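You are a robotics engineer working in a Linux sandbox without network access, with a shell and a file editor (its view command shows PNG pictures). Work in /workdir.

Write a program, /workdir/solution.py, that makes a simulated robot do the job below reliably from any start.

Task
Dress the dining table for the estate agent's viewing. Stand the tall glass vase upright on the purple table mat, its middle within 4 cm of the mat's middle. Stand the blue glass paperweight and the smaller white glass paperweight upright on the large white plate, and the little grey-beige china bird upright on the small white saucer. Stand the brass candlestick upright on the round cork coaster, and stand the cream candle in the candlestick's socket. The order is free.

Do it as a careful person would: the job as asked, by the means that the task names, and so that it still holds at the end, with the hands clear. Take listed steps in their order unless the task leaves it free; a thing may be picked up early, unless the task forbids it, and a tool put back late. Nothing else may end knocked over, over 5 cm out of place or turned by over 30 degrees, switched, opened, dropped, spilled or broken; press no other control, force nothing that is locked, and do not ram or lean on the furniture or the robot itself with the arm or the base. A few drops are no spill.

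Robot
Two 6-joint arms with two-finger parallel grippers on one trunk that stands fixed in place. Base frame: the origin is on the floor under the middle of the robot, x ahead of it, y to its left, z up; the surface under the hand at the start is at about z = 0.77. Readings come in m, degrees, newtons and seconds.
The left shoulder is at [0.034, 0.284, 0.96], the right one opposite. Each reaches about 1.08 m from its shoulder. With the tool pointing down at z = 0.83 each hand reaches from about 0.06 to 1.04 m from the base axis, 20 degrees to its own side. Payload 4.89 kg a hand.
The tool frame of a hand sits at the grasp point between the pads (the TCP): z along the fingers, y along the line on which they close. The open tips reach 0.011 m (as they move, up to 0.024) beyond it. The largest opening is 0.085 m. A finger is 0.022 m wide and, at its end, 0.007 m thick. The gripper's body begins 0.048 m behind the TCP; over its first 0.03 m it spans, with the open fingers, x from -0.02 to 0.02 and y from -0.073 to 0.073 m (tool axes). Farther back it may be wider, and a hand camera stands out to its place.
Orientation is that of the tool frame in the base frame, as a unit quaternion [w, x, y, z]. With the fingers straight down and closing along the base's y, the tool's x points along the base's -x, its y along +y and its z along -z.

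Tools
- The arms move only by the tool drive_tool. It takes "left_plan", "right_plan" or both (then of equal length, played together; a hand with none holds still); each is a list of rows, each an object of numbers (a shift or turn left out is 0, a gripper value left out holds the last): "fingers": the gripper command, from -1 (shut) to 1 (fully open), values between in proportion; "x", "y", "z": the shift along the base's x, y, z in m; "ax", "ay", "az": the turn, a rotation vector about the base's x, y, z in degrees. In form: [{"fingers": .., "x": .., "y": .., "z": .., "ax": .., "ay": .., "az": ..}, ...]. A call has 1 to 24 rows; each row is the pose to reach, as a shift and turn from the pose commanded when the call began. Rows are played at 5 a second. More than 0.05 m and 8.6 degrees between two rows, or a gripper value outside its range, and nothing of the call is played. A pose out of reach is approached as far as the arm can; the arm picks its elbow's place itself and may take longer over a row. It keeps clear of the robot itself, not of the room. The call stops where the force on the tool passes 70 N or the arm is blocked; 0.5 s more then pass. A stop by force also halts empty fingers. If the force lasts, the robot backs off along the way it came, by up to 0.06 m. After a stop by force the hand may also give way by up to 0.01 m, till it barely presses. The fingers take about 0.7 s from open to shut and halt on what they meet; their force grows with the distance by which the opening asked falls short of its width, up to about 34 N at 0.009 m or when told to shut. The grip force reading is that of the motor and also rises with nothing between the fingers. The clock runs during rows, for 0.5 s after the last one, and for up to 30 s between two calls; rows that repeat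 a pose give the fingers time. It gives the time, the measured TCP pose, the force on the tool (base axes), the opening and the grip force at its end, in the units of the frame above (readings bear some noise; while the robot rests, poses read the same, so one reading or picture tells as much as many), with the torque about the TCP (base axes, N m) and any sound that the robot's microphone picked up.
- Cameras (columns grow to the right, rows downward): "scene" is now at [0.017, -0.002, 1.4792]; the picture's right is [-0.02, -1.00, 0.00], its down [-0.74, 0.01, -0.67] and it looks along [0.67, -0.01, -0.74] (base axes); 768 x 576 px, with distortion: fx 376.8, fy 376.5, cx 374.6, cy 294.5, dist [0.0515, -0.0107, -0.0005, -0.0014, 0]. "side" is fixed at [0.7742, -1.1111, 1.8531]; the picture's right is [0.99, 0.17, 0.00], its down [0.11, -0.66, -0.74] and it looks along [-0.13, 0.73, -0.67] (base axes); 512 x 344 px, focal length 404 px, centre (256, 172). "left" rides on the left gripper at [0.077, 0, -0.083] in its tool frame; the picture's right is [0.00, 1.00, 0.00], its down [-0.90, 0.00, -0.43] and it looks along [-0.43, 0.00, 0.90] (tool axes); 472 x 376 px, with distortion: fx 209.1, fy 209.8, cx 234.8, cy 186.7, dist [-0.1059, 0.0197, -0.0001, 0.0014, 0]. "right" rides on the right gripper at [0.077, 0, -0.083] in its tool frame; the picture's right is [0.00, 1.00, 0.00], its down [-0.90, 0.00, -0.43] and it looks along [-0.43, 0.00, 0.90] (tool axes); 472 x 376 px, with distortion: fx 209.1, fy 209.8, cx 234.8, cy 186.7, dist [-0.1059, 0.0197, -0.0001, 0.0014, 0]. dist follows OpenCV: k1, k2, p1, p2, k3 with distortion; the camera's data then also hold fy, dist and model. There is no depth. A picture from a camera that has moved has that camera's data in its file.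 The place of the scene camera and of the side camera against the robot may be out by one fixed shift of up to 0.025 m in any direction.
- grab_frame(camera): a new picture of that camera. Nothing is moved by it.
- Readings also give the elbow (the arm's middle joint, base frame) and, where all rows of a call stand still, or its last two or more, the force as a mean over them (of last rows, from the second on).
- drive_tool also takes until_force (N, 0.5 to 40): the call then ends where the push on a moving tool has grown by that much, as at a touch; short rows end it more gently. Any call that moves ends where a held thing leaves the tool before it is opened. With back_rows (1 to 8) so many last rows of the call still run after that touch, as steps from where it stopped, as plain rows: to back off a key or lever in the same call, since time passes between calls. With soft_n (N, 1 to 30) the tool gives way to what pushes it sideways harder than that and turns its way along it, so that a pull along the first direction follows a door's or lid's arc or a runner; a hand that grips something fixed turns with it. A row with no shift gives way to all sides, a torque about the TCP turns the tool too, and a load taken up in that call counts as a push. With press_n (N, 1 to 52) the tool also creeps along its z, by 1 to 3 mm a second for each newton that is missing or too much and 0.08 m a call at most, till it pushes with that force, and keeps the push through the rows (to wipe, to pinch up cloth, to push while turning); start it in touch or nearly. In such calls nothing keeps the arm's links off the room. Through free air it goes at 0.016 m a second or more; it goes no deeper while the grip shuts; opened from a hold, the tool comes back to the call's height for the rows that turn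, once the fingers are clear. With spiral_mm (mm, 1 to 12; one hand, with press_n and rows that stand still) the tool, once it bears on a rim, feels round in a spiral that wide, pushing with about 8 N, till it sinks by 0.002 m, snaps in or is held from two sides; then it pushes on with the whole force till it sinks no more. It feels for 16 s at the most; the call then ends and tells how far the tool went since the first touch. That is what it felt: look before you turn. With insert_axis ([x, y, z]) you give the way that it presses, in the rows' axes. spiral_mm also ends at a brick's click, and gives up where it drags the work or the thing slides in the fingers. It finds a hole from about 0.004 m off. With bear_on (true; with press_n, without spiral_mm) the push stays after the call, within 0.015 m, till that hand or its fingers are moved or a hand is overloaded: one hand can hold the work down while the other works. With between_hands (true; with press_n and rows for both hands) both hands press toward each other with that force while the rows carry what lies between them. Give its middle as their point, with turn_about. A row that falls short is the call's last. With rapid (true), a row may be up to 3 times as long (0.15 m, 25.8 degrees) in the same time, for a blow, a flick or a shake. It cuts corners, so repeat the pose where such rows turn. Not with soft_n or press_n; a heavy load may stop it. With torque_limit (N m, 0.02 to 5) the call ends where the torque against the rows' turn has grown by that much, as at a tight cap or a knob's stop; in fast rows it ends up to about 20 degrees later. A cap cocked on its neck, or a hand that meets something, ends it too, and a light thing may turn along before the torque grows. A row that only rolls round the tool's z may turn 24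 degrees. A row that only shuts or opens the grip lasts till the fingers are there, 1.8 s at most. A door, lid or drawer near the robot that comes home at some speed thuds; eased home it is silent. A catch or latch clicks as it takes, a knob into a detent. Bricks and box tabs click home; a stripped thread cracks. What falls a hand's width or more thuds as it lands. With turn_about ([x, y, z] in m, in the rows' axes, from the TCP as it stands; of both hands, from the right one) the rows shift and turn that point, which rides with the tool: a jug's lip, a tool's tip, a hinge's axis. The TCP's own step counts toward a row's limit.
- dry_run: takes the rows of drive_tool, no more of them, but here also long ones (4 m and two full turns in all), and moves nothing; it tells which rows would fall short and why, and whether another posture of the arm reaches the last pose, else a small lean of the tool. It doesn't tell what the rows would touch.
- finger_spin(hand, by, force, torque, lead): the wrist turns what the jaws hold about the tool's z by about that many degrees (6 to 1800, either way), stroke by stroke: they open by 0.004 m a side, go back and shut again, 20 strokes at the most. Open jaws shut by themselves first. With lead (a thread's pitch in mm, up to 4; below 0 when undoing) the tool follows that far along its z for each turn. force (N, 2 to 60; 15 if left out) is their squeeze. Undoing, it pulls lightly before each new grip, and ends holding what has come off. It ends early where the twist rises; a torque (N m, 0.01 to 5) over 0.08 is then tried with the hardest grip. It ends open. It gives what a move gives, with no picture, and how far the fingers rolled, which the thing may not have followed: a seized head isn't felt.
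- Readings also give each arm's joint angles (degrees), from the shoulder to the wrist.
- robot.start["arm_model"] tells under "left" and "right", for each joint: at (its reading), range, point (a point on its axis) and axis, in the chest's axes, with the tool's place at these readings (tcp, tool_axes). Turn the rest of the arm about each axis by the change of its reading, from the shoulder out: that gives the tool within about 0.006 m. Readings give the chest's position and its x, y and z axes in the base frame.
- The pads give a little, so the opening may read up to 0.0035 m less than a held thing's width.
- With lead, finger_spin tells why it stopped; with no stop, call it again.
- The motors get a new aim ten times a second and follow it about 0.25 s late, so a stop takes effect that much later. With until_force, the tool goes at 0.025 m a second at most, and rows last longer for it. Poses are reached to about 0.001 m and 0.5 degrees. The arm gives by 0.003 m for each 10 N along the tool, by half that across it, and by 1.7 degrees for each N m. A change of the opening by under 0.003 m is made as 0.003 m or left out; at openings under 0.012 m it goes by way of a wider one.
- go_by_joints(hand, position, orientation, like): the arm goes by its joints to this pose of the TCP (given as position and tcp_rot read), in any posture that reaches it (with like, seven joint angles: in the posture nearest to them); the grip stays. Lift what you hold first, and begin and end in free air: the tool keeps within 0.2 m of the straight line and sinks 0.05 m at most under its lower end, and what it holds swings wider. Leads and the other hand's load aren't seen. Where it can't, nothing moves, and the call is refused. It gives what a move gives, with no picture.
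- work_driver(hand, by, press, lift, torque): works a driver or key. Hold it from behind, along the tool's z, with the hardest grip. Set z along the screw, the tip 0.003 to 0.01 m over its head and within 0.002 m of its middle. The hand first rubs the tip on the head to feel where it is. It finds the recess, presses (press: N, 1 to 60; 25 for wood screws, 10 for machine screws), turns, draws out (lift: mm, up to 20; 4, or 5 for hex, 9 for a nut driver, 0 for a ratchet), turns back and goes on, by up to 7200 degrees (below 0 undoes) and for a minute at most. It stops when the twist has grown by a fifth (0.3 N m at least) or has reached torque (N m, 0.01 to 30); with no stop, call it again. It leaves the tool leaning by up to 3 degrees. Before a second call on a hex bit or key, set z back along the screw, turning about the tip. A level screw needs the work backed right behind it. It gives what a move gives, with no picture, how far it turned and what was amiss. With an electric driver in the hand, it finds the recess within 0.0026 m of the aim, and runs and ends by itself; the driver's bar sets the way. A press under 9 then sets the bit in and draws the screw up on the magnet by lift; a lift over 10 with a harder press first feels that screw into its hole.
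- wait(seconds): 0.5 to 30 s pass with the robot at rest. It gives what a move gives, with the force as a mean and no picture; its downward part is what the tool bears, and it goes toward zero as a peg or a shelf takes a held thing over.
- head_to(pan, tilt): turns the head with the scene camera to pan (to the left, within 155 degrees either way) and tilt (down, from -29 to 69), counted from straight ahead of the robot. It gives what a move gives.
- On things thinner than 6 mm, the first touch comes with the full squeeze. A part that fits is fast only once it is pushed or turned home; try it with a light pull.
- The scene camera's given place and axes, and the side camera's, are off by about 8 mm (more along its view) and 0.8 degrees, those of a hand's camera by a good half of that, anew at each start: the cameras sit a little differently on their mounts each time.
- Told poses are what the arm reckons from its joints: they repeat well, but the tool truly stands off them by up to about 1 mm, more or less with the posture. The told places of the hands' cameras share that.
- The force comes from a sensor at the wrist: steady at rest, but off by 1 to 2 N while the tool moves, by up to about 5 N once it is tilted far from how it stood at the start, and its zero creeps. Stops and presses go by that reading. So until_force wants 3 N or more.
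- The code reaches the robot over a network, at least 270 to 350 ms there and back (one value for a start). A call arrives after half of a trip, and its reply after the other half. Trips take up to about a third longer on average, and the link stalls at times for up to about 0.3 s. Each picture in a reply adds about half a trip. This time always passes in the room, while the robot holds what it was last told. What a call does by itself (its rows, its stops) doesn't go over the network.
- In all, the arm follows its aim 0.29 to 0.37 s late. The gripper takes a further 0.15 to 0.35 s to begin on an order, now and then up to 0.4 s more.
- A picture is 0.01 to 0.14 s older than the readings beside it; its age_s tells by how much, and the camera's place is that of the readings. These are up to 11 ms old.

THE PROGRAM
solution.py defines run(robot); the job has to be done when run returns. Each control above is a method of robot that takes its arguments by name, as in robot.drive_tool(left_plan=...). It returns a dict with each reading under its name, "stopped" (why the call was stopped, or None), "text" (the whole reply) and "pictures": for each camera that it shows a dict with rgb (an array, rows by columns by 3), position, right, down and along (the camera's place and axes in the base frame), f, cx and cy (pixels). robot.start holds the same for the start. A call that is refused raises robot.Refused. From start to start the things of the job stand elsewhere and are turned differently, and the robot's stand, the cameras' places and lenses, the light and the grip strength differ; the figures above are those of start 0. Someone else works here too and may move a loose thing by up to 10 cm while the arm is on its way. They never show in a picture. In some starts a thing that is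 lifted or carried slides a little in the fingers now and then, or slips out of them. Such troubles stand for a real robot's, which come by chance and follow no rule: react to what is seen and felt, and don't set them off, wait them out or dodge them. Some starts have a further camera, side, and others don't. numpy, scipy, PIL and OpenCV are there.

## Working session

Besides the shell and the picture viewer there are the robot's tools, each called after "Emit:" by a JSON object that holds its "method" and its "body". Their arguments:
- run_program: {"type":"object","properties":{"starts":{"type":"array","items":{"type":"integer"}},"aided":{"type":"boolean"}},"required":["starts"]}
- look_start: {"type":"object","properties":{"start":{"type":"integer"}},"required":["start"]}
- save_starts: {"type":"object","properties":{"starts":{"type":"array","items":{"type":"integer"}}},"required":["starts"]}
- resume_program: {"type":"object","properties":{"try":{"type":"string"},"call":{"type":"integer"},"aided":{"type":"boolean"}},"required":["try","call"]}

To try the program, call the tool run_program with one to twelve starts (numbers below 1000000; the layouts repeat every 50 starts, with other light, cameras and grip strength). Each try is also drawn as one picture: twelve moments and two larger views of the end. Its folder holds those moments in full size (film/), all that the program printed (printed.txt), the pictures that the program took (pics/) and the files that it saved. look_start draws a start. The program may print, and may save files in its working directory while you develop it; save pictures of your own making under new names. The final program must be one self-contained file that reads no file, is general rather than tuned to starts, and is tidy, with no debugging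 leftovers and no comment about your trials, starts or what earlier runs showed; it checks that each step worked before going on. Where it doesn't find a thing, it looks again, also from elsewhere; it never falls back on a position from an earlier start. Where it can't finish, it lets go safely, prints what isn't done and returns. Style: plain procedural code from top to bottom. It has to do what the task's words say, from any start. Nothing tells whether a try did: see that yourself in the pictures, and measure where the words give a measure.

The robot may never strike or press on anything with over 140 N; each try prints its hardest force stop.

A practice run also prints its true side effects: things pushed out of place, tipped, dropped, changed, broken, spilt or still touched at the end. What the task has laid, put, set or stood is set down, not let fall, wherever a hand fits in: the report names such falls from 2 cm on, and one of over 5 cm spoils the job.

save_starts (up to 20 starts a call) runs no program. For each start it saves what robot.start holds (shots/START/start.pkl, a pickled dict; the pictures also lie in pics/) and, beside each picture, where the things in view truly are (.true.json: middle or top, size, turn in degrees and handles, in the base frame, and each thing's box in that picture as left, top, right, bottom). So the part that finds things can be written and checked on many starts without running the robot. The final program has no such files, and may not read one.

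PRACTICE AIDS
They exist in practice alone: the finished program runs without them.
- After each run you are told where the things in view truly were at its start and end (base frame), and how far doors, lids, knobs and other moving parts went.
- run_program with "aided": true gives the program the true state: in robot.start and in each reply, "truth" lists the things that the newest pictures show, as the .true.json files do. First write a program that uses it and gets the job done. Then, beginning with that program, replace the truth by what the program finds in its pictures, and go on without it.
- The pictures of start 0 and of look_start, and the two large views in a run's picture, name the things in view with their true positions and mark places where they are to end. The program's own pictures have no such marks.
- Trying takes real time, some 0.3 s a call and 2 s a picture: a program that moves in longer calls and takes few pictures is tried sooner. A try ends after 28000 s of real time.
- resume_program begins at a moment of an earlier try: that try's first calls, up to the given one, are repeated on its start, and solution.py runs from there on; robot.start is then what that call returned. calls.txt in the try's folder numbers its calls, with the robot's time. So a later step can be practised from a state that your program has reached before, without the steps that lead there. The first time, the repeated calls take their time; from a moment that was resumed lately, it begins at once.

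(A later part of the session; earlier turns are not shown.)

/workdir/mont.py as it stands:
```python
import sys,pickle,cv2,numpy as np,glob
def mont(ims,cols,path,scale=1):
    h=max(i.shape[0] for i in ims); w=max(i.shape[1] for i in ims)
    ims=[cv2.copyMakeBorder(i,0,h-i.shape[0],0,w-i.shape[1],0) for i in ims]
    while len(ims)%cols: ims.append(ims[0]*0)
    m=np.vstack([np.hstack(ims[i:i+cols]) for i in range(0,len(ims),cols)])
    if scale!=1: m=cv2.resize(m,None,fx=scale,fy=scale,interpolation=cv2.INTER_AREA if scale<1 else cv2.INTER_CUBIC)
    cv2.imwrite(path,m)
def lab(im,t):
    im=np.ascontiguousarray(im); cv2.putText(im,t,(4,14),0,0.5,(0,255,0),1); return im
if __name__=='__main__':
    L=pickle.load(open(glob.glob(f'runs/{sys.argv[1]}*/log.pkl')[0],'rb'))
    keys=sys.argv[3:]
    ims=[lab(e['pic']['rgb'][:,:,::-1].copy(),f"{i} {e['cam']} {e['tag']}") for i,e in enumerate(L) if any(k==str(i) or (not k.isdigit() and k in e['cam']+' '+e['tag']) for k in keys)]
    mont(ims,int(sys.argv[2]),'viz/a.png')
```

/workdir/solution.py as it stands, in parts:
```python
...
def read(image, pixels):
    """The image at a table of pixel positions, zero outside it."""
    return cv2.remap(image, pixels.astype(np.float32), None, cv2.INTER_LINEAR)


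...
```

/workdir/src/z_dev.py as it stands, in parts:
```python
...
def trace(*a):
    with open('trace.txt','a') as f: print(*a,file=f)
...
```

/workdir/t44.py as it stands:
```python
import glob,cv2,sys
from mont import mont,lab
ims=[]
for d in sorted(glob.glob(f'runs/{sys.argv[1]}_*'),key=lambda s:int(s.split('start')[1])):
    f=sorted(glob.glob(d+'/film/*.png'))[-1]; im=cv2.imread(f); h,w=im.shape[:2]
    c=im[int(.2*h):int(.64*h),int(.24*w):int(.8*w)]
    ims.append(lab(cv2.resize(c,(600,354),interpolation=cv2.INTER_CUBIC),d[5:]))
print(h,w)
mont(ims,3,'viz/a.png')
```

View /workdir/viz/a.png

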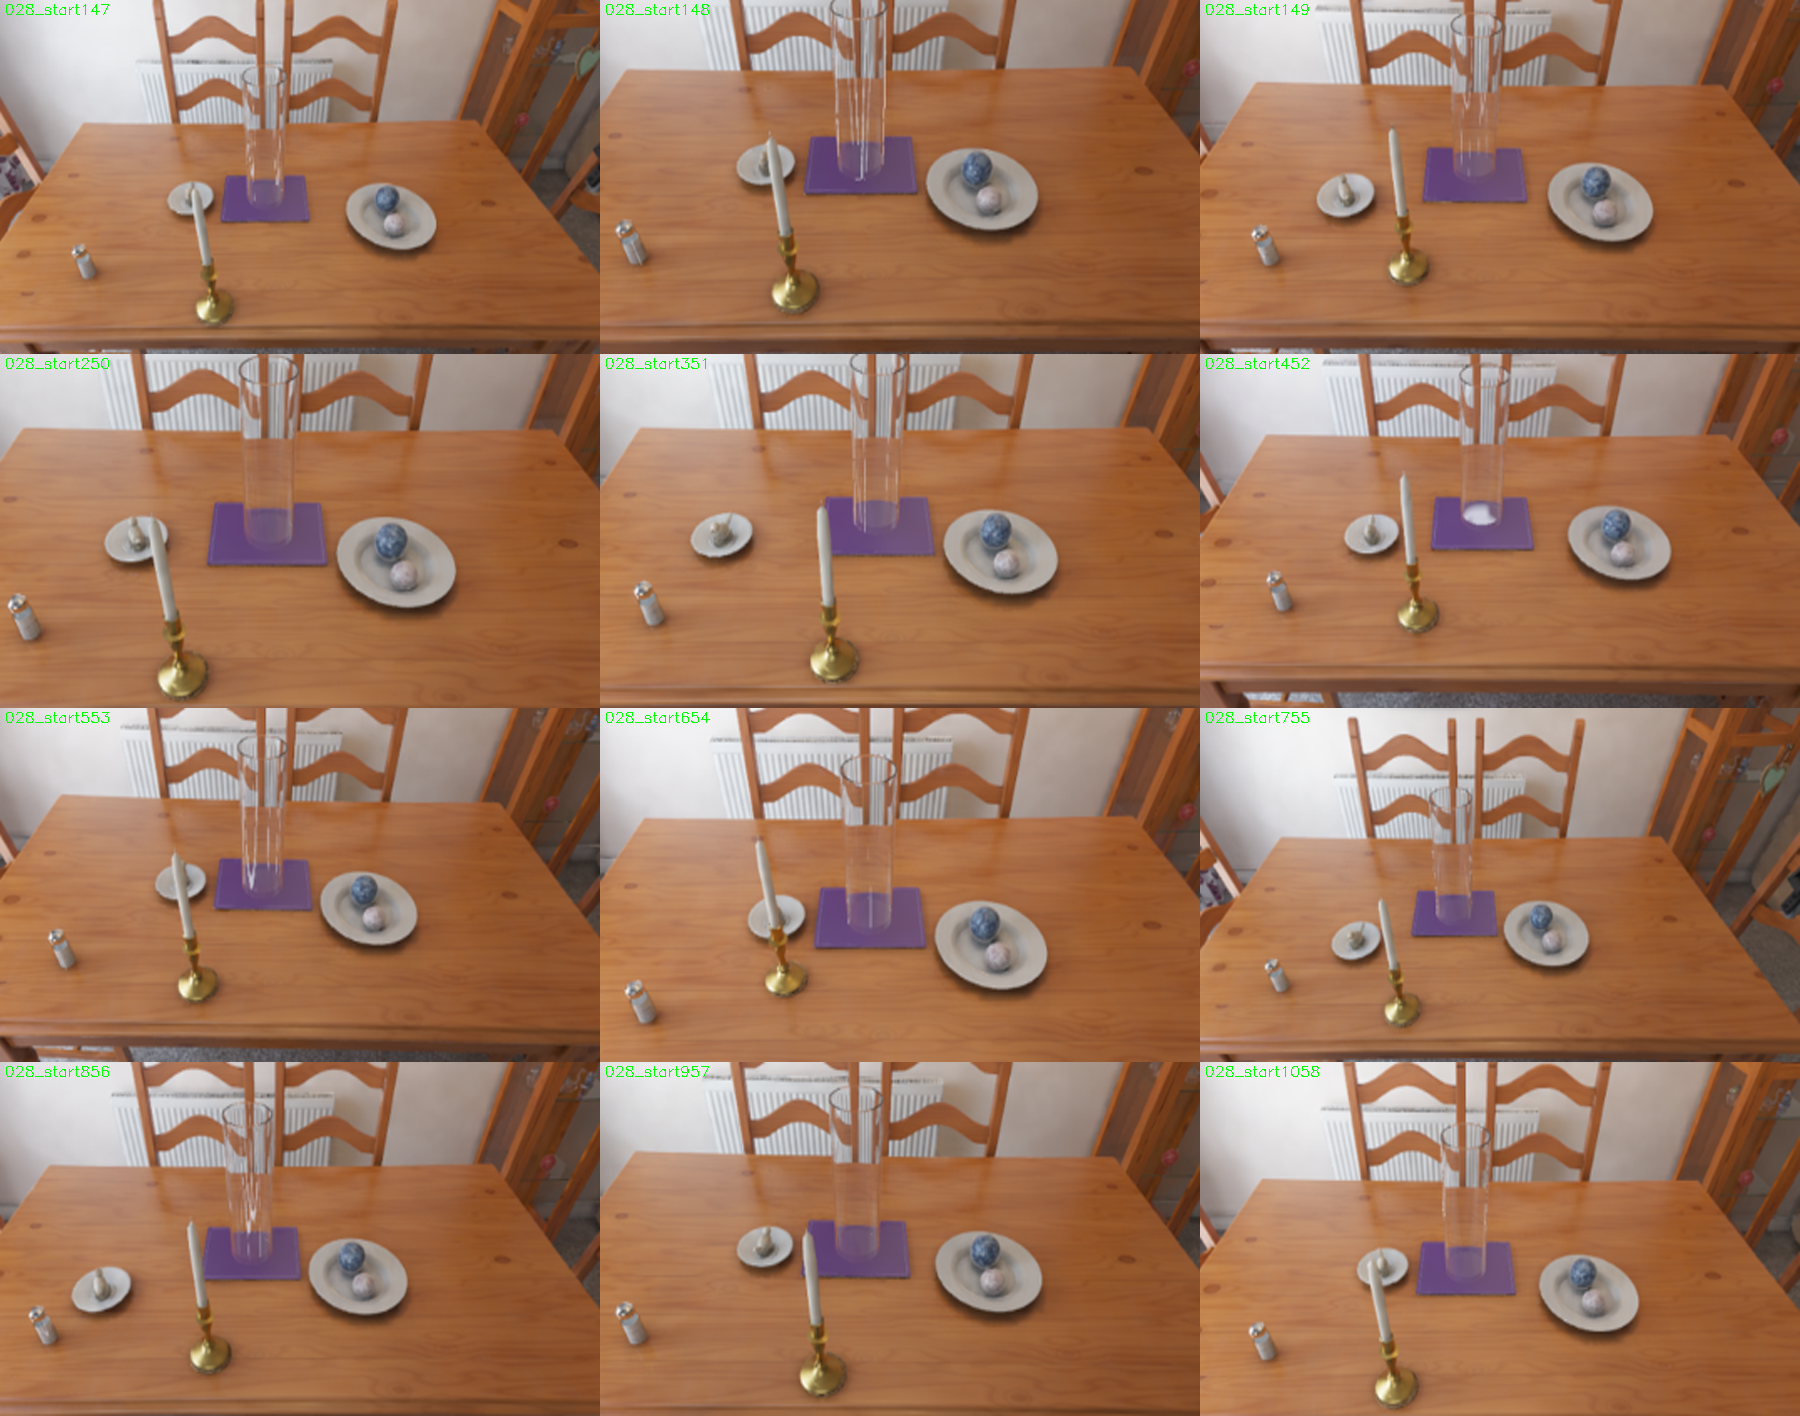

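View /workdir/runs/028_start452/film.png

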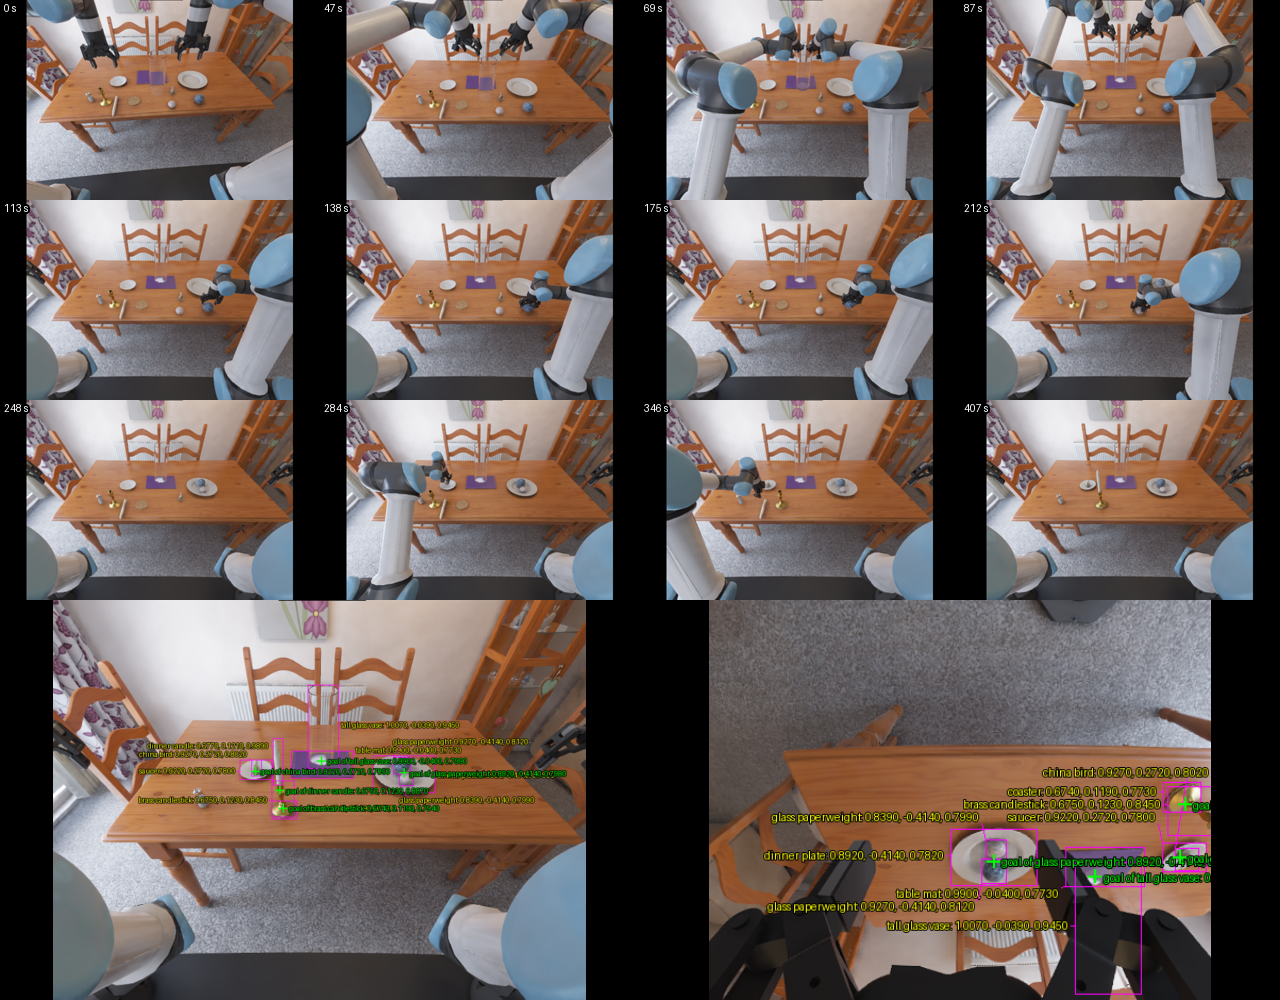

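```bash
cd /workdir && python3 - <<'E'
import glob,re
from collections import Counter
C={k:Counter() for k in('vase','blue','white','bird','stick','candle')}
for d in sorted(glob.glob('runs/02[345]_*')):
    s=open(d+'/trace.txt').read()
    for k in C:
        m=re.findall(k+r'\[[^\]]*, ([0-9.]+)\] y-?\d+ t(\d+)',s)
        C[k][m[-1]]+=1
for k in C: print(k,dict(C[k]))
E
md5sum solution.py
```

```text
vase {('0.945', '0'): 36}
blue {('0.812', '0'): 36}
white {('0.799', '0'): 36}
bird {('0.802', '0'): 18, ('0.803', '0'): 18}
stick {('0.845', '0'): 7, ('0.846', '0'): 29}
candle {('0.988', '1'): 26, ('0.988', '0'): 6, ('0.988', '2'): 1, ('0.987', '1'): 2, ('0.99', '1'): 1}
0cc125d019e27414d18c41c87a0c4a69  solution.py
```

Emit:
{"method": "run_program", "body": {"starts": [2009,3110,4211,5312,6413,7514,8615,9716,10817,11918,12019,13120], "aided": false}}

```text
start 2009: the program ran to its end; ended at 313 s after 185 calls; force stops 0; side effects: none; picture: runs/029_start2009/film.png
truly, at the start (base frame, m): tall glass vase middle [0.75, 0.01, 0.939], turned -90.0 degrees; table mat middle [0.94, 0.01, 0.773], turned -90.0 degrees; glass paperweight middle [0.614, -0.538, 0.805], turned 156.0 degrees; dinner plate middle [0.833, -0.439, 0.782], turned 176.0 degrees; glass paperweight middle [0.537, -0.204, 0.793], turned 85.0 degrees; china bird middle [0.722, -0.145, 0.796], turned -178.0 degrees; saucer middle [0.915, 0.295, 0.78], turned 2.0 degrees; brass candlestick middle [0.756, 0.257, 0.84], turned 120.0 degrees; coaster middle [0.604, 0.026, 0.773], turned 29.0 degrees; dinner candle middle [0.573, 0.31, 0.78], turned -90.0 degrees; left candlestick's socket top [0.756, 0.257, 0.882], turned 120.0 degrees
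truly, at the end (base frame, m): tall glass vase middle [0.94, 0.01, 0.945], turned -90.0 degrees; table mat middle [0.94, 0.01, 0.773], turned -90.0 degrees; glass paperweight middle [0.873, -0.441, 0.812], turned 157.0 degrees; dinner plate middle [0.833, -0.439, 0.782], turned 176.0 degrees; glass paperweight middle [0.787, -0.44, 0.799], turned 84.0 degrees; china bird middle [0.926, 0.295, 0.802], turned -179.0 degrees; saucer middle [0.915, 0.295, 0.78], turned 2.0 degrees; brass candlestick middle [0.605, 0.027, 0.845], turned 118.0 degrees; coaster middle [0.605, 0.026, 0.773], turned 29.0 degrees; dinner candle middle [0.604, 0.027, 0.988], turned 39.0 degrees; left candlestick's socket top [0.605, 0.027, 0.887], turned 118.0 degrees; salt shaker middle [0.65, 0.5, 0.814], turned -90.0 degrees

start 3110: the program ran to its end; ended at 331 s after 191 calls; force stops 0; side effects: none; picture: runs/029_start3110/film.png
truly, at the start (base frame, m): tall glass vase middle [0.75, -0.04, 0.939], turned -90.0 degrees; table mat middle [0.94, -0.04, 0.773], turned -90.0 degrees; glass paperweight middle [0.619, -0.621, 0.805], turned 113.0 degrees; dinner plate middle [0.83, -0.34, 0.782], turned -90.0 degrees; glass paperweight middle [0.583, -0.403, 0.793], turned 47.0 degrees; china bird middle [0.6, -0.159, 0.796], turned 33.0 degrees; saucer middle [0.904, 0.224, 0.78], turned -109.0 degrees; brass candlestick middle [0.705, 0.118, 0.84], turned 115.0 degrees; coaster middle [0.573, 0.168, 0.773], turned -99.0 degrees; dinner candle middle [0.573, 0.26, 0.78], turned -90.0 degrees; left candlestick's socket top [0.705, 0.118, 0.882], turned 115.0 degrees
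truly, at the end (base frame, m): tall glass vase middle [0.951, -0.041, 0.945], turned -95.0 degrees; table mat middle [0.94, -0.04, 0.773], turned -90.0 degrees; glass paperweight middle [0.869, -0.337, 0.812], turned 110.0 degrees; dinner plate middle [0.83, -0.34, 0.782], turned -90.0 degrees; glass paperweight middle [0.782, -0.345, 0.799], turned 49.0 degrees; china bird middle [0.895, 0.221, 0.802], turned 21.0 degrees; saucer middle [0.904, 0.224, 0.78], turned -109.0 degrees; brass candlestick middle [0.572, 0.168, 0.845], turned 116.0 degrees; coaster middle [0.573, 0.168, 0.773], turned -99.0 degrees; dinner candle middle [0.573, 0.169, 0.988], turned 51.0 degrees; left candlestick's socket top [0.572, 0.168, 0.887], turned 116.0 degrees; salt shaker middle [0.65, 0.45, 0.814], turned -90.0 degrees

start 4211: the program ran to its end; ended at 311 s after 185 calls; force stops 0; side effects: none; picture: runs/029_start4211/film.png
truly, at the start (base frame, m): tall glass vase middle [0.698, -0.069, 0.939], turned 0.0 degrees; table mat middle [0.89, 0.01, 0.773], turned -90.0 degrees; glass paperweight middle [0.485, -0.22, 0.805], turned 179.0 degrees; dinner plate middle [0.78, -0.29, 0.782], turned -90.0 degrees; glass paperweight middle [0.596, -0.249, 0.793], turned -14.0 degrees; china bird middle [0.56, -0.07, 0.796], turned -95.0 degrees; saucer middle [0.87, 0.26, 0.78], turned -90.0 degrees; brass candlestick middle [0.709, 0.301, 0.84], turned -145.0 degrees; coaster middle [0.54, 0.088, 0.773], turned 158.0 degrees; dinner candle middle [0.523, 0.31, 0.78], turned -90.0 degrees; left candlestick's socket top [0.709, 0.301, 0.882], turned -145.0 degrees
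truly, at the end (base frame, m): tall glass vase middle [0.881, 0.012, 0.945], turned 0.0 degrees; table mat middle [0.89, 0.01, 0.773], turned -90.0 degrees; glass paperweight middle [0.82, -0.282, 0.812], turned 179.0 degrees; dinner plate middle [0.78, -0.29, 0.782], turned -90.0 degrees; glass paperweight middle [0.735, -0.301, 0.799], turned -3.0 degrees; china bird middle [0.863, 0.262, 0.802], turned -23.0 degrees; saucer middle [0.87, 0.26, 0.78], turned -90.0 degrees; brass candlestick middle [0.539, 0.089, 0.845], turned -145.0 degrees; coaster middle [0.54, 0.088, 0.773], turned 158.0 degrees; dinner candle middle [0.537, 0.09, 0.988], turned 61.0 degrees; left candlestick's socket top [0.539, 0.089, 0.887], turned -145.0 degrees; salt shaker middle [0.6, 0.5, 0.814], turned -90.0 degrees

start 5312: the program ran to its end; ended at 326 s after 189 calls; force stops 0; side effects: none; picture: runs/029_start5312/film.png
truly, at the start (base frame, m): tall glass vase middle [0.75, 0.01, 0.939], turned -90.0 degrees; table mat middle [0.94, 0.01, 0.773], turned -90.0 degrees; glass paperweight middle [0.616, -0.218, 0.805], turned -12.0 degrees; dinner plate middle [0.815, -0.461, 0.782], turned 86.0 degrees; glass paperweight middle [0.564, -0.433, 0.793], turned 120.0 degrees; china bird middle [0.622, -0.039, 0.796], turned -74.0 degrees; saucer middle [0.92, 0.26, 0.78], turned -90.0 degrees; brass candlestick middle [0.749, 0.306, 0.84], turned -152.0 degrees; coaster middle [0.603, 0.114, 0.773], turned 175.0 degrees; dinner candle middle [0.573, 0.31, 0.78], turned -90.0 degrees; left candlestick's socket top [0.749, 0.306, 0.882], turned -152.0 degrees
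truly, at the end (base frame, m): tall glass vase middle [0.943, -0.002, 0.945], turned -89.0 degrees; table mat middle [0.94, 0.01, 0.773], turned -90.0 degrees; glass paperweight middle [0.857, -0.464, 0.812], turned -11.0 degrees; dinner plate middle [0.815, -0.461, 0.782], turned 86.0 degrees; glass paperweight middle [0.771, -0.462, 0.799], turned 130.0 degrees; china bird middle [0.913, 0.261, 0.802], turned -19.0 degrees; saucer middle [0.92, 0.26, 0.78], turned -90.0 degrees; brass candlestick middle [0.602, 0.113, 0.845], turned -152.0 degrees; coaster middle [0.604, 0.114, 0.773], turned 175.0 degrees; dinner candle middle [0.601, 0.113, 0.988], turned 40.0 degrees; left candlestick's socket top [0.602, 0.113, 0.887], turned -152.0 degrees; salt shaker middle [0.65, 0.5, 0.814], turned -90.0 degrees

start 6413: the program ran to its end; ended at 358 s after 210 calls; force stops 0; side effects: none; picture: runs/029_start6413/film.png
truly, at the start (base frame, m): tall glass vase middle [0.773, 0.045, 0.939], turned 34.0 degrees; table mat middle [0.99, 0.06, 0.773], turned -90.0 degrees; glass paperweight middle [0.624, -0.515, 0.805], turned -74.0 degrees; dinner plate middle [0.88, -0.24, 0.782], turned -90.0 degrees; glass paperweight middle [0.615, -0.191, 0.793], turned -131.0 degrees; china bird middle [0.584, 0.012, 0.796], turned 91.0 degrees; saucer middle [0.876, 0.457, 0.78], turned -167.0 degrees; brass candlestick middle [0.82, 0.228, 0.84], turned 93.0 degrees; coaster middle [0.668, 0.275, 0.773], turned -10.0 degrees; dinner candle middle [0.623, 0.36, 0.78], turned -90.0 degrees; left candlestick's socket top [0.82, 0.228, 0.882], turned 93.0 degrees; salt shaker middle [0.7, 0.55, 0.814], turned -90.0 degrees
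truly, at the end (base frame, m): tall glass vase middle [1.0, 0.059, 0.945], turned 29.0 degrees; table mat middle [0.99, 0.06, 0.773], turned -90.0 degrees; glass paperweight middle [0.92, -0.232, 0.812], turned -74.0 degrees; dinner plate middle [0.88, -0.24, 0.782], turned -90.0 degrees; glass paperweight middle [0.835, -0.251, 0.799], turned -131.0 degrees; china bird middle [0.886, 0.453, 0.802], turned 160.0 degrees; saucer middle [0.876, 0.457, 0.78], turned -167.0 degrees; brass candlestick middle [0.671, 0.278, 0.845], turned 93.0 degrees; coaster middle [0.669, 0.275, 0.773], turned -10.0 degrees; dinner candle middle [0.67, 0.277, 0.988], turned 41.0 degrees; left candlestick's socket top [0.671, 0.278, 0.887], turned 93.0 degrees

start 7514: the program ran to its end; ended at 361 s after 205 calls; force stops 0; side effects: none; picture: runs/029_start7514/film.png
truly, at the start (base frame, m): tall glass vase middle [0.64, -0.081, 0.939], turned 77.0 degrees; table mat middle [0.89, 0.01, 0.773], turned -90.0 degrees; glass paperweight middle [0.503, -0.554, 0.805], turned -60.0 degrees; dinner plate middle [0.758, -0.32, 0.782], turned -177.0 degrees; glass paperweight middle [0.5, -0.357, 0.793], turned 86.0 degrees; china bird middle [0.496, -0.177, 0.796], turned 142.0 degrees; saucer middle [0.831, 0.36, 0.78], turned 74.0 degrees; brass candlestick middle [0.693, 0.165, 0.84], turned 64.0 degrees; coaster middle [0.548, 0.214, 0.773], turned -140.0 degrees; dinner candle middle [0.523, 0.31, 0.78], turned -90.0 degrees; left candlestick's socket top [0.693, 0.165, 0.882], turned 64.0 degrees
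truly, at the end (base frame, m): tall glass vase middle [0.887, 0.013, 0.945], turned 74.0 degrees; table mat middle [0.89, 0.01, 0.773], turned -90.0 degrees; glass paperweight middle [0.797, -0.314, 0.812], turned -59.0 degrees; dinner plate middle [0.758, -0.32, 0.782], turned -177.0 degrees; glass paperweight middle [0.71, -0.328, 0.799], turned 87.0 degrees; china bird middle [0.842, 0.357, 0.802], turned 161.0 degrees; saucer middle [0.831, 0.36, 0.78], turned 74.0 degrees; brass candlestick middle [0.55, 0.217, 0.845], turned 67.0 degrees; coaster middle [0.549, 0.214, 0.773], turned -140.0 degrees; dinner candle middle [0.55, 0.219, 0.988], turned 60.0 degrees; left candlestick's socket top [0.55, 0.217, 0.887], turned 67.0 degrees; salt shaker middle [0.6, 0.5, 0.814], turned -90.0 degrees
Trouble: the blue has slipped out of the fingers

start 8615: the program ran to its end; ended at 323 s after 196 calls; force stops 0; side effects: none; picture: runs/029_start8615/film.png
truly, at the start (base frame, m): tall glass vase middle [0.718, 0.031, 0.939], turned 96.0 degrees; table mat middle [0.94, 0.06, 0.773], turned -90.0 degrees; glass paperweight middle [0.629, -0.475, 0.805], turned 3.0 degrees; dinner plate middle [0.83, -0.24, 0.782], turned -90.0 degrees; glass paperweight middle [0.629, -0.168, 0.793], turned 105.0 degrees; china bird middle [0.541, -0.122, 0.796], turned 101.0 degrees; saucer middle [0.865, 0.392, 0.78], turned -173.0 degrees; brass candlestick middle [0.674, 0.227, 0.84], turned -39.0 degrees; coaster middle [0.553, 0.035, 0.773], turned -50.0 degrees; dinner candle middle [0.573, 0.36, 0.78], turned -90.0 degrees; left candlestick's socket top [0.674, 0.227, 0.882], turned -39.0 degrees
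truly, at the end (base frame, m): tall glass vase middle [0.931, 0.061, 0.945], turned 94.0 degrees; table mat middle [0.94, 0.06, 0.773], turned -90.0 degrees; glass paperweight middle [0.868, -0.229, 0.812], turned 3.0 degrees; dinner plate middle [0.83, -0.24, 0.782], turned -90.0 degrees; glass paperweight middle [0.784, -0.254, 0.799], turned 125.0 degrees; china bird middle [0.875, 0.389, 0.802], turned 161.0 degrees; saucer middle [0.865, 0.392, 0.78], turned -173.0 degrees; brass candlestick middle [0.551, 0.037, 0.845], turned -39.0 degrees; coaster middle [0.554, 0.035, 0.773], turned -50.0 degrees; dinner candle middle [0.55, 0.038, 0.988], turned 41.0 degrees; left candlestick's socket top [0.551, 0.037, 0.887], turned -39.0 degrees; salt shaker middle [0.65, 0.55, 0.814], turned -90.0 degrees

start 9716: the program ran to its end; ended at 390 s after 220 calls; force stops 0; side effects: none; picture: runs/029_start9716/film.png
truly, at the start (base frame, m): tall glass vase middle [0.78, -0.079, 0.939], turned -76.0 degrees; table mat middle [0.99, -0.04, 0.773], turned -90.0 degrees; glass paperweight middle [0.644, -0.495, 0.805], turned -22.0 degrees; dinner plate middle [0.88, -0.34, 0.782], turned -90.0 degrees; glass paperweight middle [0.599, -0.284, 0.793], turned 132.0 degrees; china bird middle [0.594, -0.053, 0.796], turned 25.0 degrees; saucer middle [0.97, 0.21, 0.78], turned -90.0 degrees; brass candlestick middle [0.792, 0.345, 0.84], turned -79.0 degrees; coaster middle [0.772, 0.088, 0.773], turned 62.0 degrees; dinner candle middle [0.623, 0.26, 0.78], turned -90.0 degrees; left candlestick's socket top [0.792, 0.345, 0.882], turned -79.0 degrees
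truly, at the end (base frame, m): tall glass vase middle [0.986, -0.037, 0.945], turned -73.0 degrees; table mat middle [0.99, -0.04, 0.773], turned -90.0 degrees; glass paperweight middle [0.919, -0.336, 0.812], turned -19.0 degrees; dinner plate middle [0.88, -0.34, 0.782], turned -90.0 degrees; glass paperweight middle [0.833, -0.347, 0.799], turned 145.0 degrees; china bird middle [0.963, 0.21, 0.802], turned 4.0 degrees; saucer middle [0.97, 0.21, 0.78], turned -90.0 degrees; brass candlestick middle [0.773, 0.091, 0.845], turned -87.0 degrees; coaster middle [0.773, 0.088, 0.773], turned 62.0 degrees; dinner candle middle [0.774, 0.091, 0.988], turned 52.0 degrees; left candlestick's socket top [0.773, 0.091, 0.887], turned -87.0 degrees
Trouble: the white has slipped out of the fingers
Trouble: the white has slipped out of the fingers

start 10817: the program ran to its end; ended at 337 s after 192 calls; force stops 0; side effects: none; picture: runs/029_start10817/film.png
truly, at the start (base frame, m): tall glass vase middle [0.747, -0.004, 0.939], turned 4.0 degrees; table mat middle [0.94, 0.01, 0.773], turned -90.0 degrees; glass paperweight middle [0.552, -0.3, 0.805], turned -122.0 degrees; dinner plate middle [0.834, -0.32, 0.782], turned 98.0 degrees; glass paperweight middle [0.543, -0.169, 0.793], turned -19.0 degrees; china bird middle [0.632, -0.068, 0.796], turned -107.0 degrees; saucer middle [0.895, 0.34, 0.78], turned 5.0 degrees; brass candlestick middle [0.754, 0.141, 0.84], turned -9.0 degrees; coaster middle [0.595, 0.128, 0.773], turned -64.0 degrees; dinner candle middle [0.573, 0.31, 0.78], turned -90.0 degrees; left candlestick's socket top [0.754, 0.141, 0.882], turned -9.0 degrees; salt shaker middle [0.65, 0.5, 0.814], turned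 -90.0 degrees
truly, at the end (base frame, m): tall glass vase middle [0.933, 0.007, 0.945], turned 2.0 degrees; table mat middle [0.94, 0.01, 0.773], turned -90.0 degrees; glass paperweight middle [0.875, -0.315, 0.812], turned -112.0 degrees; dinner plate middle [0.834, -0.32, 0.782], turned 98.0 degrees; glass paperweight middle [0.789, -0.327, 0.799], turned -19.0 degrees; china bird middle [0.901, 0.347, 0.802], turned -130.0 degrees; saucer middle [0.895, 0.34, 0.78], turned 5.0 degrees; brass candlestick middle [0.598, 0.127, 0.845], turned -10.0 degrees; coaster middle [0.596, 0.128, 0.773], turned -64.0 degrees; dinner candle middle [0.596, 0.128, 0.988], turned 40.0 degrees; left candlestick's socket top [0.598, 0.127, 0.887], turned -10.0 degrees; salt shaker middle [0.65, 0.5, 0.814], turned -90.0 degrees

start 11918: the program ran to its end; ended at 314 s after 193 calls; force stops 0; side effects: none; picture: runs/029_start11918/film.png
truly, at the start (base frame, m): tall glass vase middle [0.775, -0.048, 0.939], turned 149.0 degrees; table mat middle [0.99, 0.01, 0.773], turned -90.0 degrees; glass paperweight middle [0.663, -0.519, 0.805], turned 164.0 degrees; dinner plate middle [0.878, -0.456, 0.782], turned -175.0 degrees; glass paperweight middle [0.628, -0.177, 0.793], turned -79.0 degrees; china bird middle [0.601, 0.03, 0.796], turned 164.0 degrees; saucer middle [0.95, 0.41, 0.78], turned 13.0 degrees; brass candlestick middle [0.769, 0.208, 0.84], turned 29.0 degrees; coaster middle [0.621, 0.204, 0.773], turned -12.0 degrees; dinner candle middle [0.623, 0.31, 0.78], turned -90.0 degrees; left candlestick's socket top [0.769, 0.208, 0.882], turned 29.0 degrees
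truly, at the end (base frame, m): tall glass vase middle [0.993, 0.012, 0.945], turned 150.0 degrees; table mat middle [0.99, 0.01, 0.773], turned -90.0 degrees; glass paperweight middle [0.918, -0.457, 0.812], turned 164.0 degrees; dinner plate middle [0.878, -0.456, 0.782], turned -175.0 degrees; glass paperweight middle [0.832, -0.455, 0.799], turned -80.0 degrees; china bird middle [0.961, 0.411, 0.802], turned -178.0 degrees; saucer middle [0.95, 0.41, 0.78], turned 13.0 degrees; brass candlestick middle [0.623, 0.207, 0.845], turned 29.0 degrees; coaster middle [0.621, 0.204, 0.773], turned -12.0 degrees; dinner candle middle [0.622, 0.208, 0.988], turned 31.0 degrees; left candlestick's socket top [0.623, 0.207, 0.887], turned 29.0 degrees

start 12019: the program ran to its end; ended at 329 s after 187 calls; force stops 0; side effects: none; picture: runs/029_start12019/film.png
truly, at the start (base frame, m): tall glass vase middle [0.791, -0.005, 0.939], turned 0.0 degrees; table mat middle [0.99, 0.01, 0.773], turned -90.0 degrees; glass paperweight middle [0.702, -0.495, 0.805], turned -83.0 degrees; dinner plate middle [0.88, -0.29, 0.782], turned -90.0 degrees; glass paperweight middle [0.594, -0.222, 0.793], turned 172.0 degrees; china bird middle [0.636, -0.033, 0.796], turned 33.0 degrees; saucer middle [0.907, 0.405, 0.78], turned 84.0 degrees; brass candlestick middle [0.787, 0.153, 0.84], turned 18.0 degrees; coaster middle [0.614, 0.109, 0.773], turned 126.0 degrees; dinner candle middle [0.623, 0.31, 0.78], turned -90.0 degrees; left candlestick's socket top [0.787, 0.153, 0.882], turned 18.0 degrees
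truly, at the end (base frame, m): tall glass vase middle [0.979, 0.005, 0.945], turned 2.0 degrees; table mat middle [0.99, 0.01, 0.773], turned -90.0 degrees; glass paperweight middle [0.917, -0.284, 0.812], turned -83.0 degrees; dinner plate middle [0.88, -0.29, 0.782], turned -90.0 degrees; glass paperweight middle [0.83, -0.3, 0.799], turned 172.0 degrees; china bird middle [0.898, 0.402, 0.802], turned 20.0 degrees; saucer middle [0.907, 0.405, 0.78], turned 84.0 degrees; brass candlestick middle [0.615, 0.111, 0.845], turned 18.0 degrees; coaster middle [0.615, 0.109, 0.773], turned 126.0 degrees; dinner candle middle [0.614, 0.112, 0.988], turned 42.0 degrees; left candlestick's socket top [0.615, 0.111, 0.887], turned 18.0 degrees

start 13120: the program ran to its end; ended at 317 s after 191 calls; force stops 0; side effects: none; picture: runs/029_start13120/film.png
truly, at the start (base frame, m): tall glass vase middle [0.748, -0.045, 0.939], turned 171.0 degrees; table mat middle [0.94, 0.01, 0.773], turned -90.0 degrees; glass paperweight middle [0.625, -0.48, 0.805], turned 110.0 degrees; dinner plate middle [0.828, -0.371, 0.782], turned -177.0 degrees; glass paperweight middle [0.592, -0.186, 0.793], turned -118.0 degrees; china bird middle [0.602, -0.02, 0.796], turned 98.0 degrees; saucer middle [0.808, 0.391, 0.78], turned 116.0 degrees; brass candlestick middle [0.753, 0.14, 0.84], turned 17.0 degrees; coaster middle [0.591, 0.11, 0.773], turned -68.0 degrees; dinner candle middle [0.573, 0.31, 0.78], turned -90.0 degrees; left candlestick's socket top [0.753, 0.14, 0.882], turned 17.0 degrees; salt shaker middle [0.65, 0.5, 0.814], turned -90.0 degrees
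truly, at the end (base frame, m): tall glass vase middle [0.935, 0.008, 0.945], turned 168.0 degrees; table mat middle [0.94, 0.01, 0.773], turned -90.0 degrees; glass paperweight middle [0.864, -0.369, 0.812], turned 110.0 degrees; dinner plate middle [0.828, -0.371, 0.782], turned -177.0 degrees; glass paperweight middle [0.778, -0.379, 0.799], turned -123.0 degrees; china bird middle [0.819, 0.387, 0.802], turned 163.0 degrees; saucer middle [0.808, 0.391, 0.78], turned 116.0 degrees; brass candlestick middle [0.592, 0.11, 0.845], turned 18.0 degrees; coaster middle [0.591, 0.11, 0.773], turned -68.0 degrees; dinner candle middle [0.592, 0.11, 0.988], turned 42.0 degrees; left candlestick's socket top [0.592, 0.11, 0.887], turned 18.0 degrees; salt shaker middle [0.65, 0.5, 0.814], turned -90.0 degrees
```

```bash
cd /workdir && python3 t44.py 029; cat runs/02[89]_*/printed.txt | sort | uniq -c; for d in runs/02[89]_*; do cmp -s $d/solution.py solution.py || echo differs $d; done; cmp solution.py final.py && md5sum solution.py
```

```text
400 640
      4 Trouble: the blue has slipped out of the fingers
      2 Trouble: the white has slipped out of the fingers
0cc125d019e27414d18c41c87a0c4a69  solution.py
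```

View /workdir/viz/a.png

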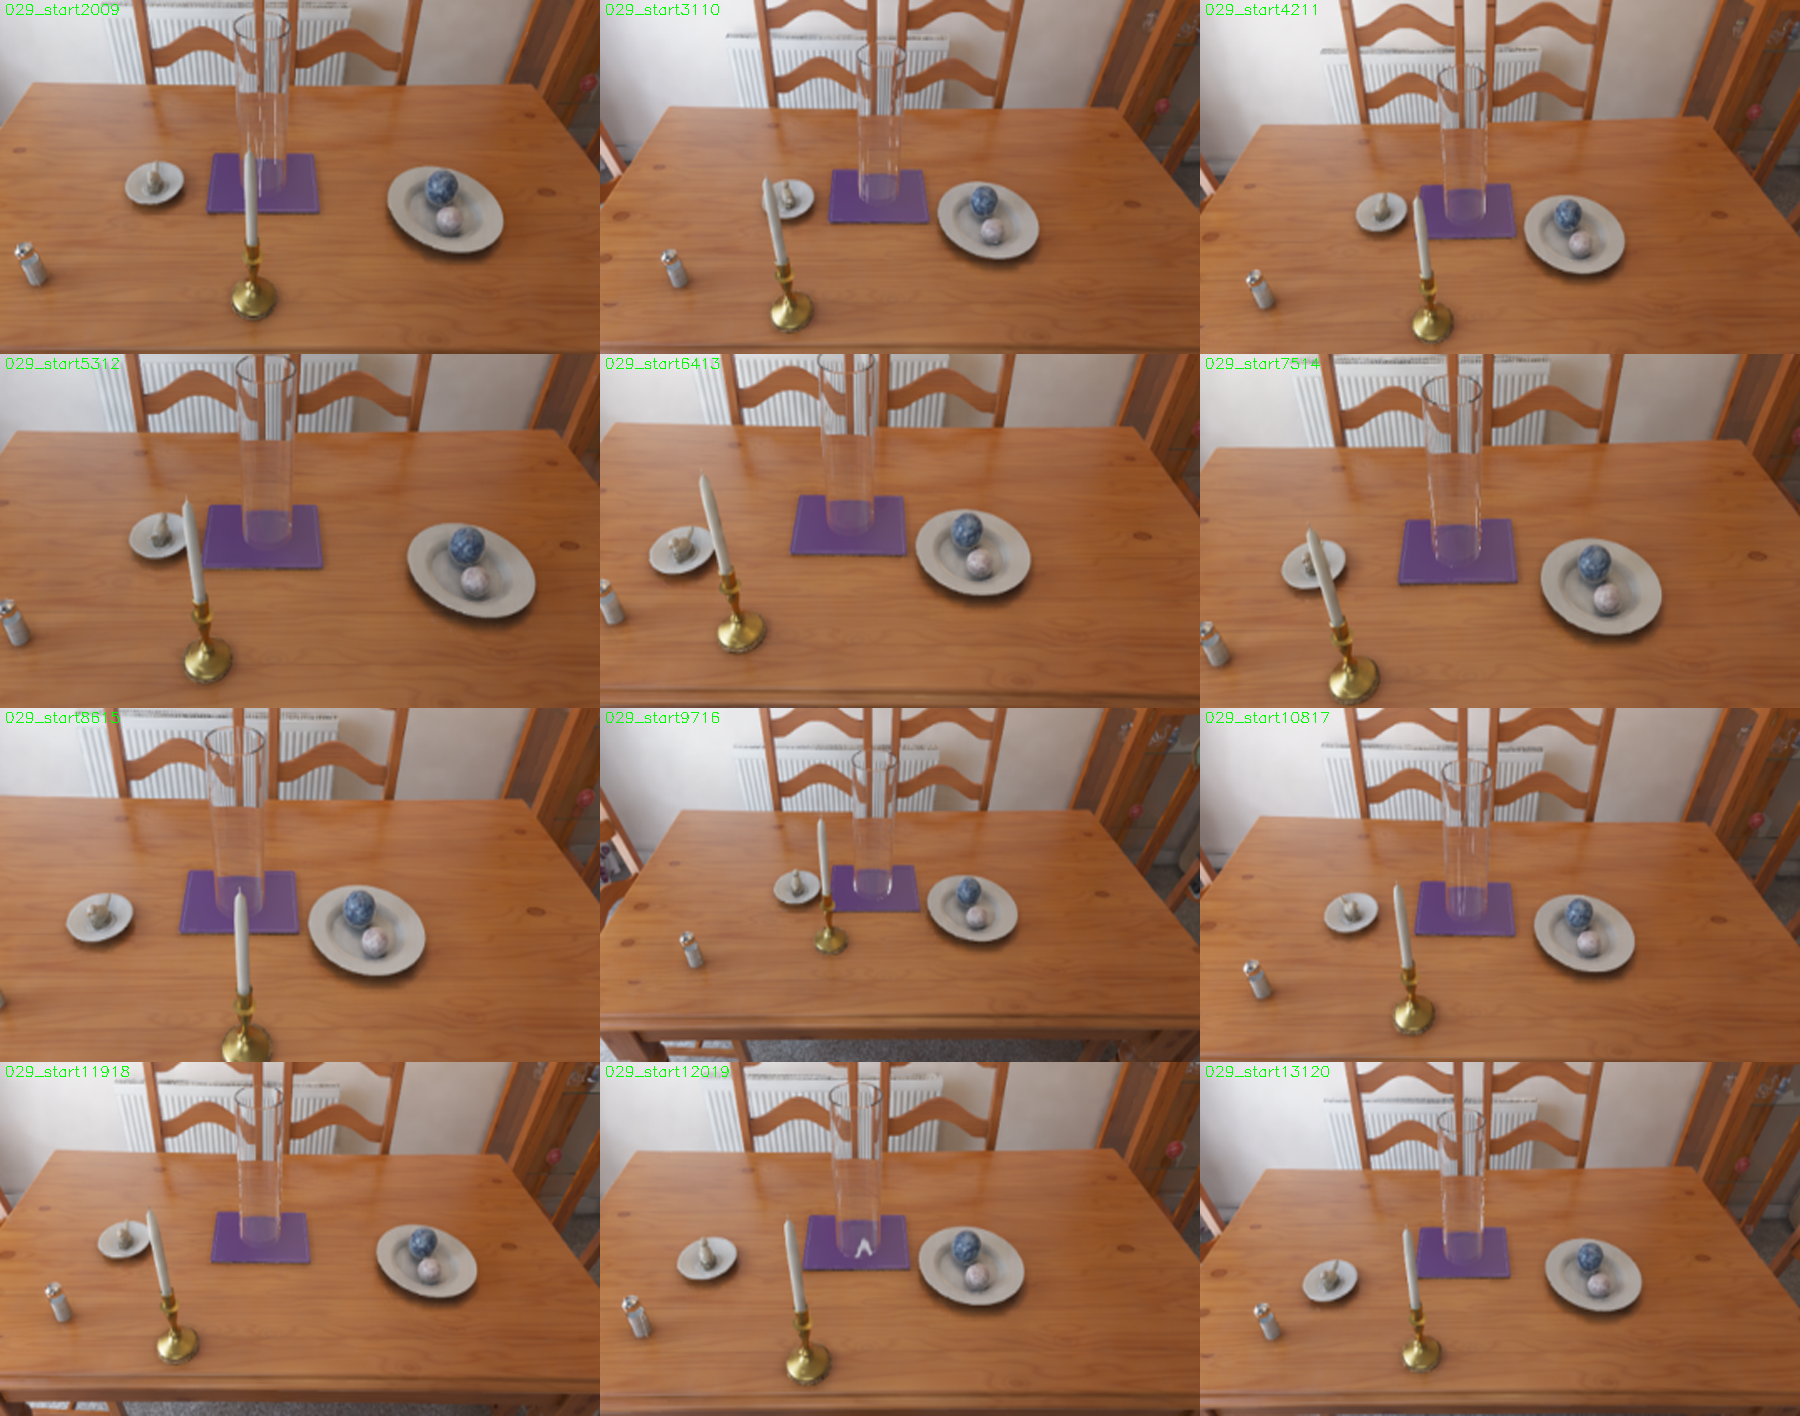

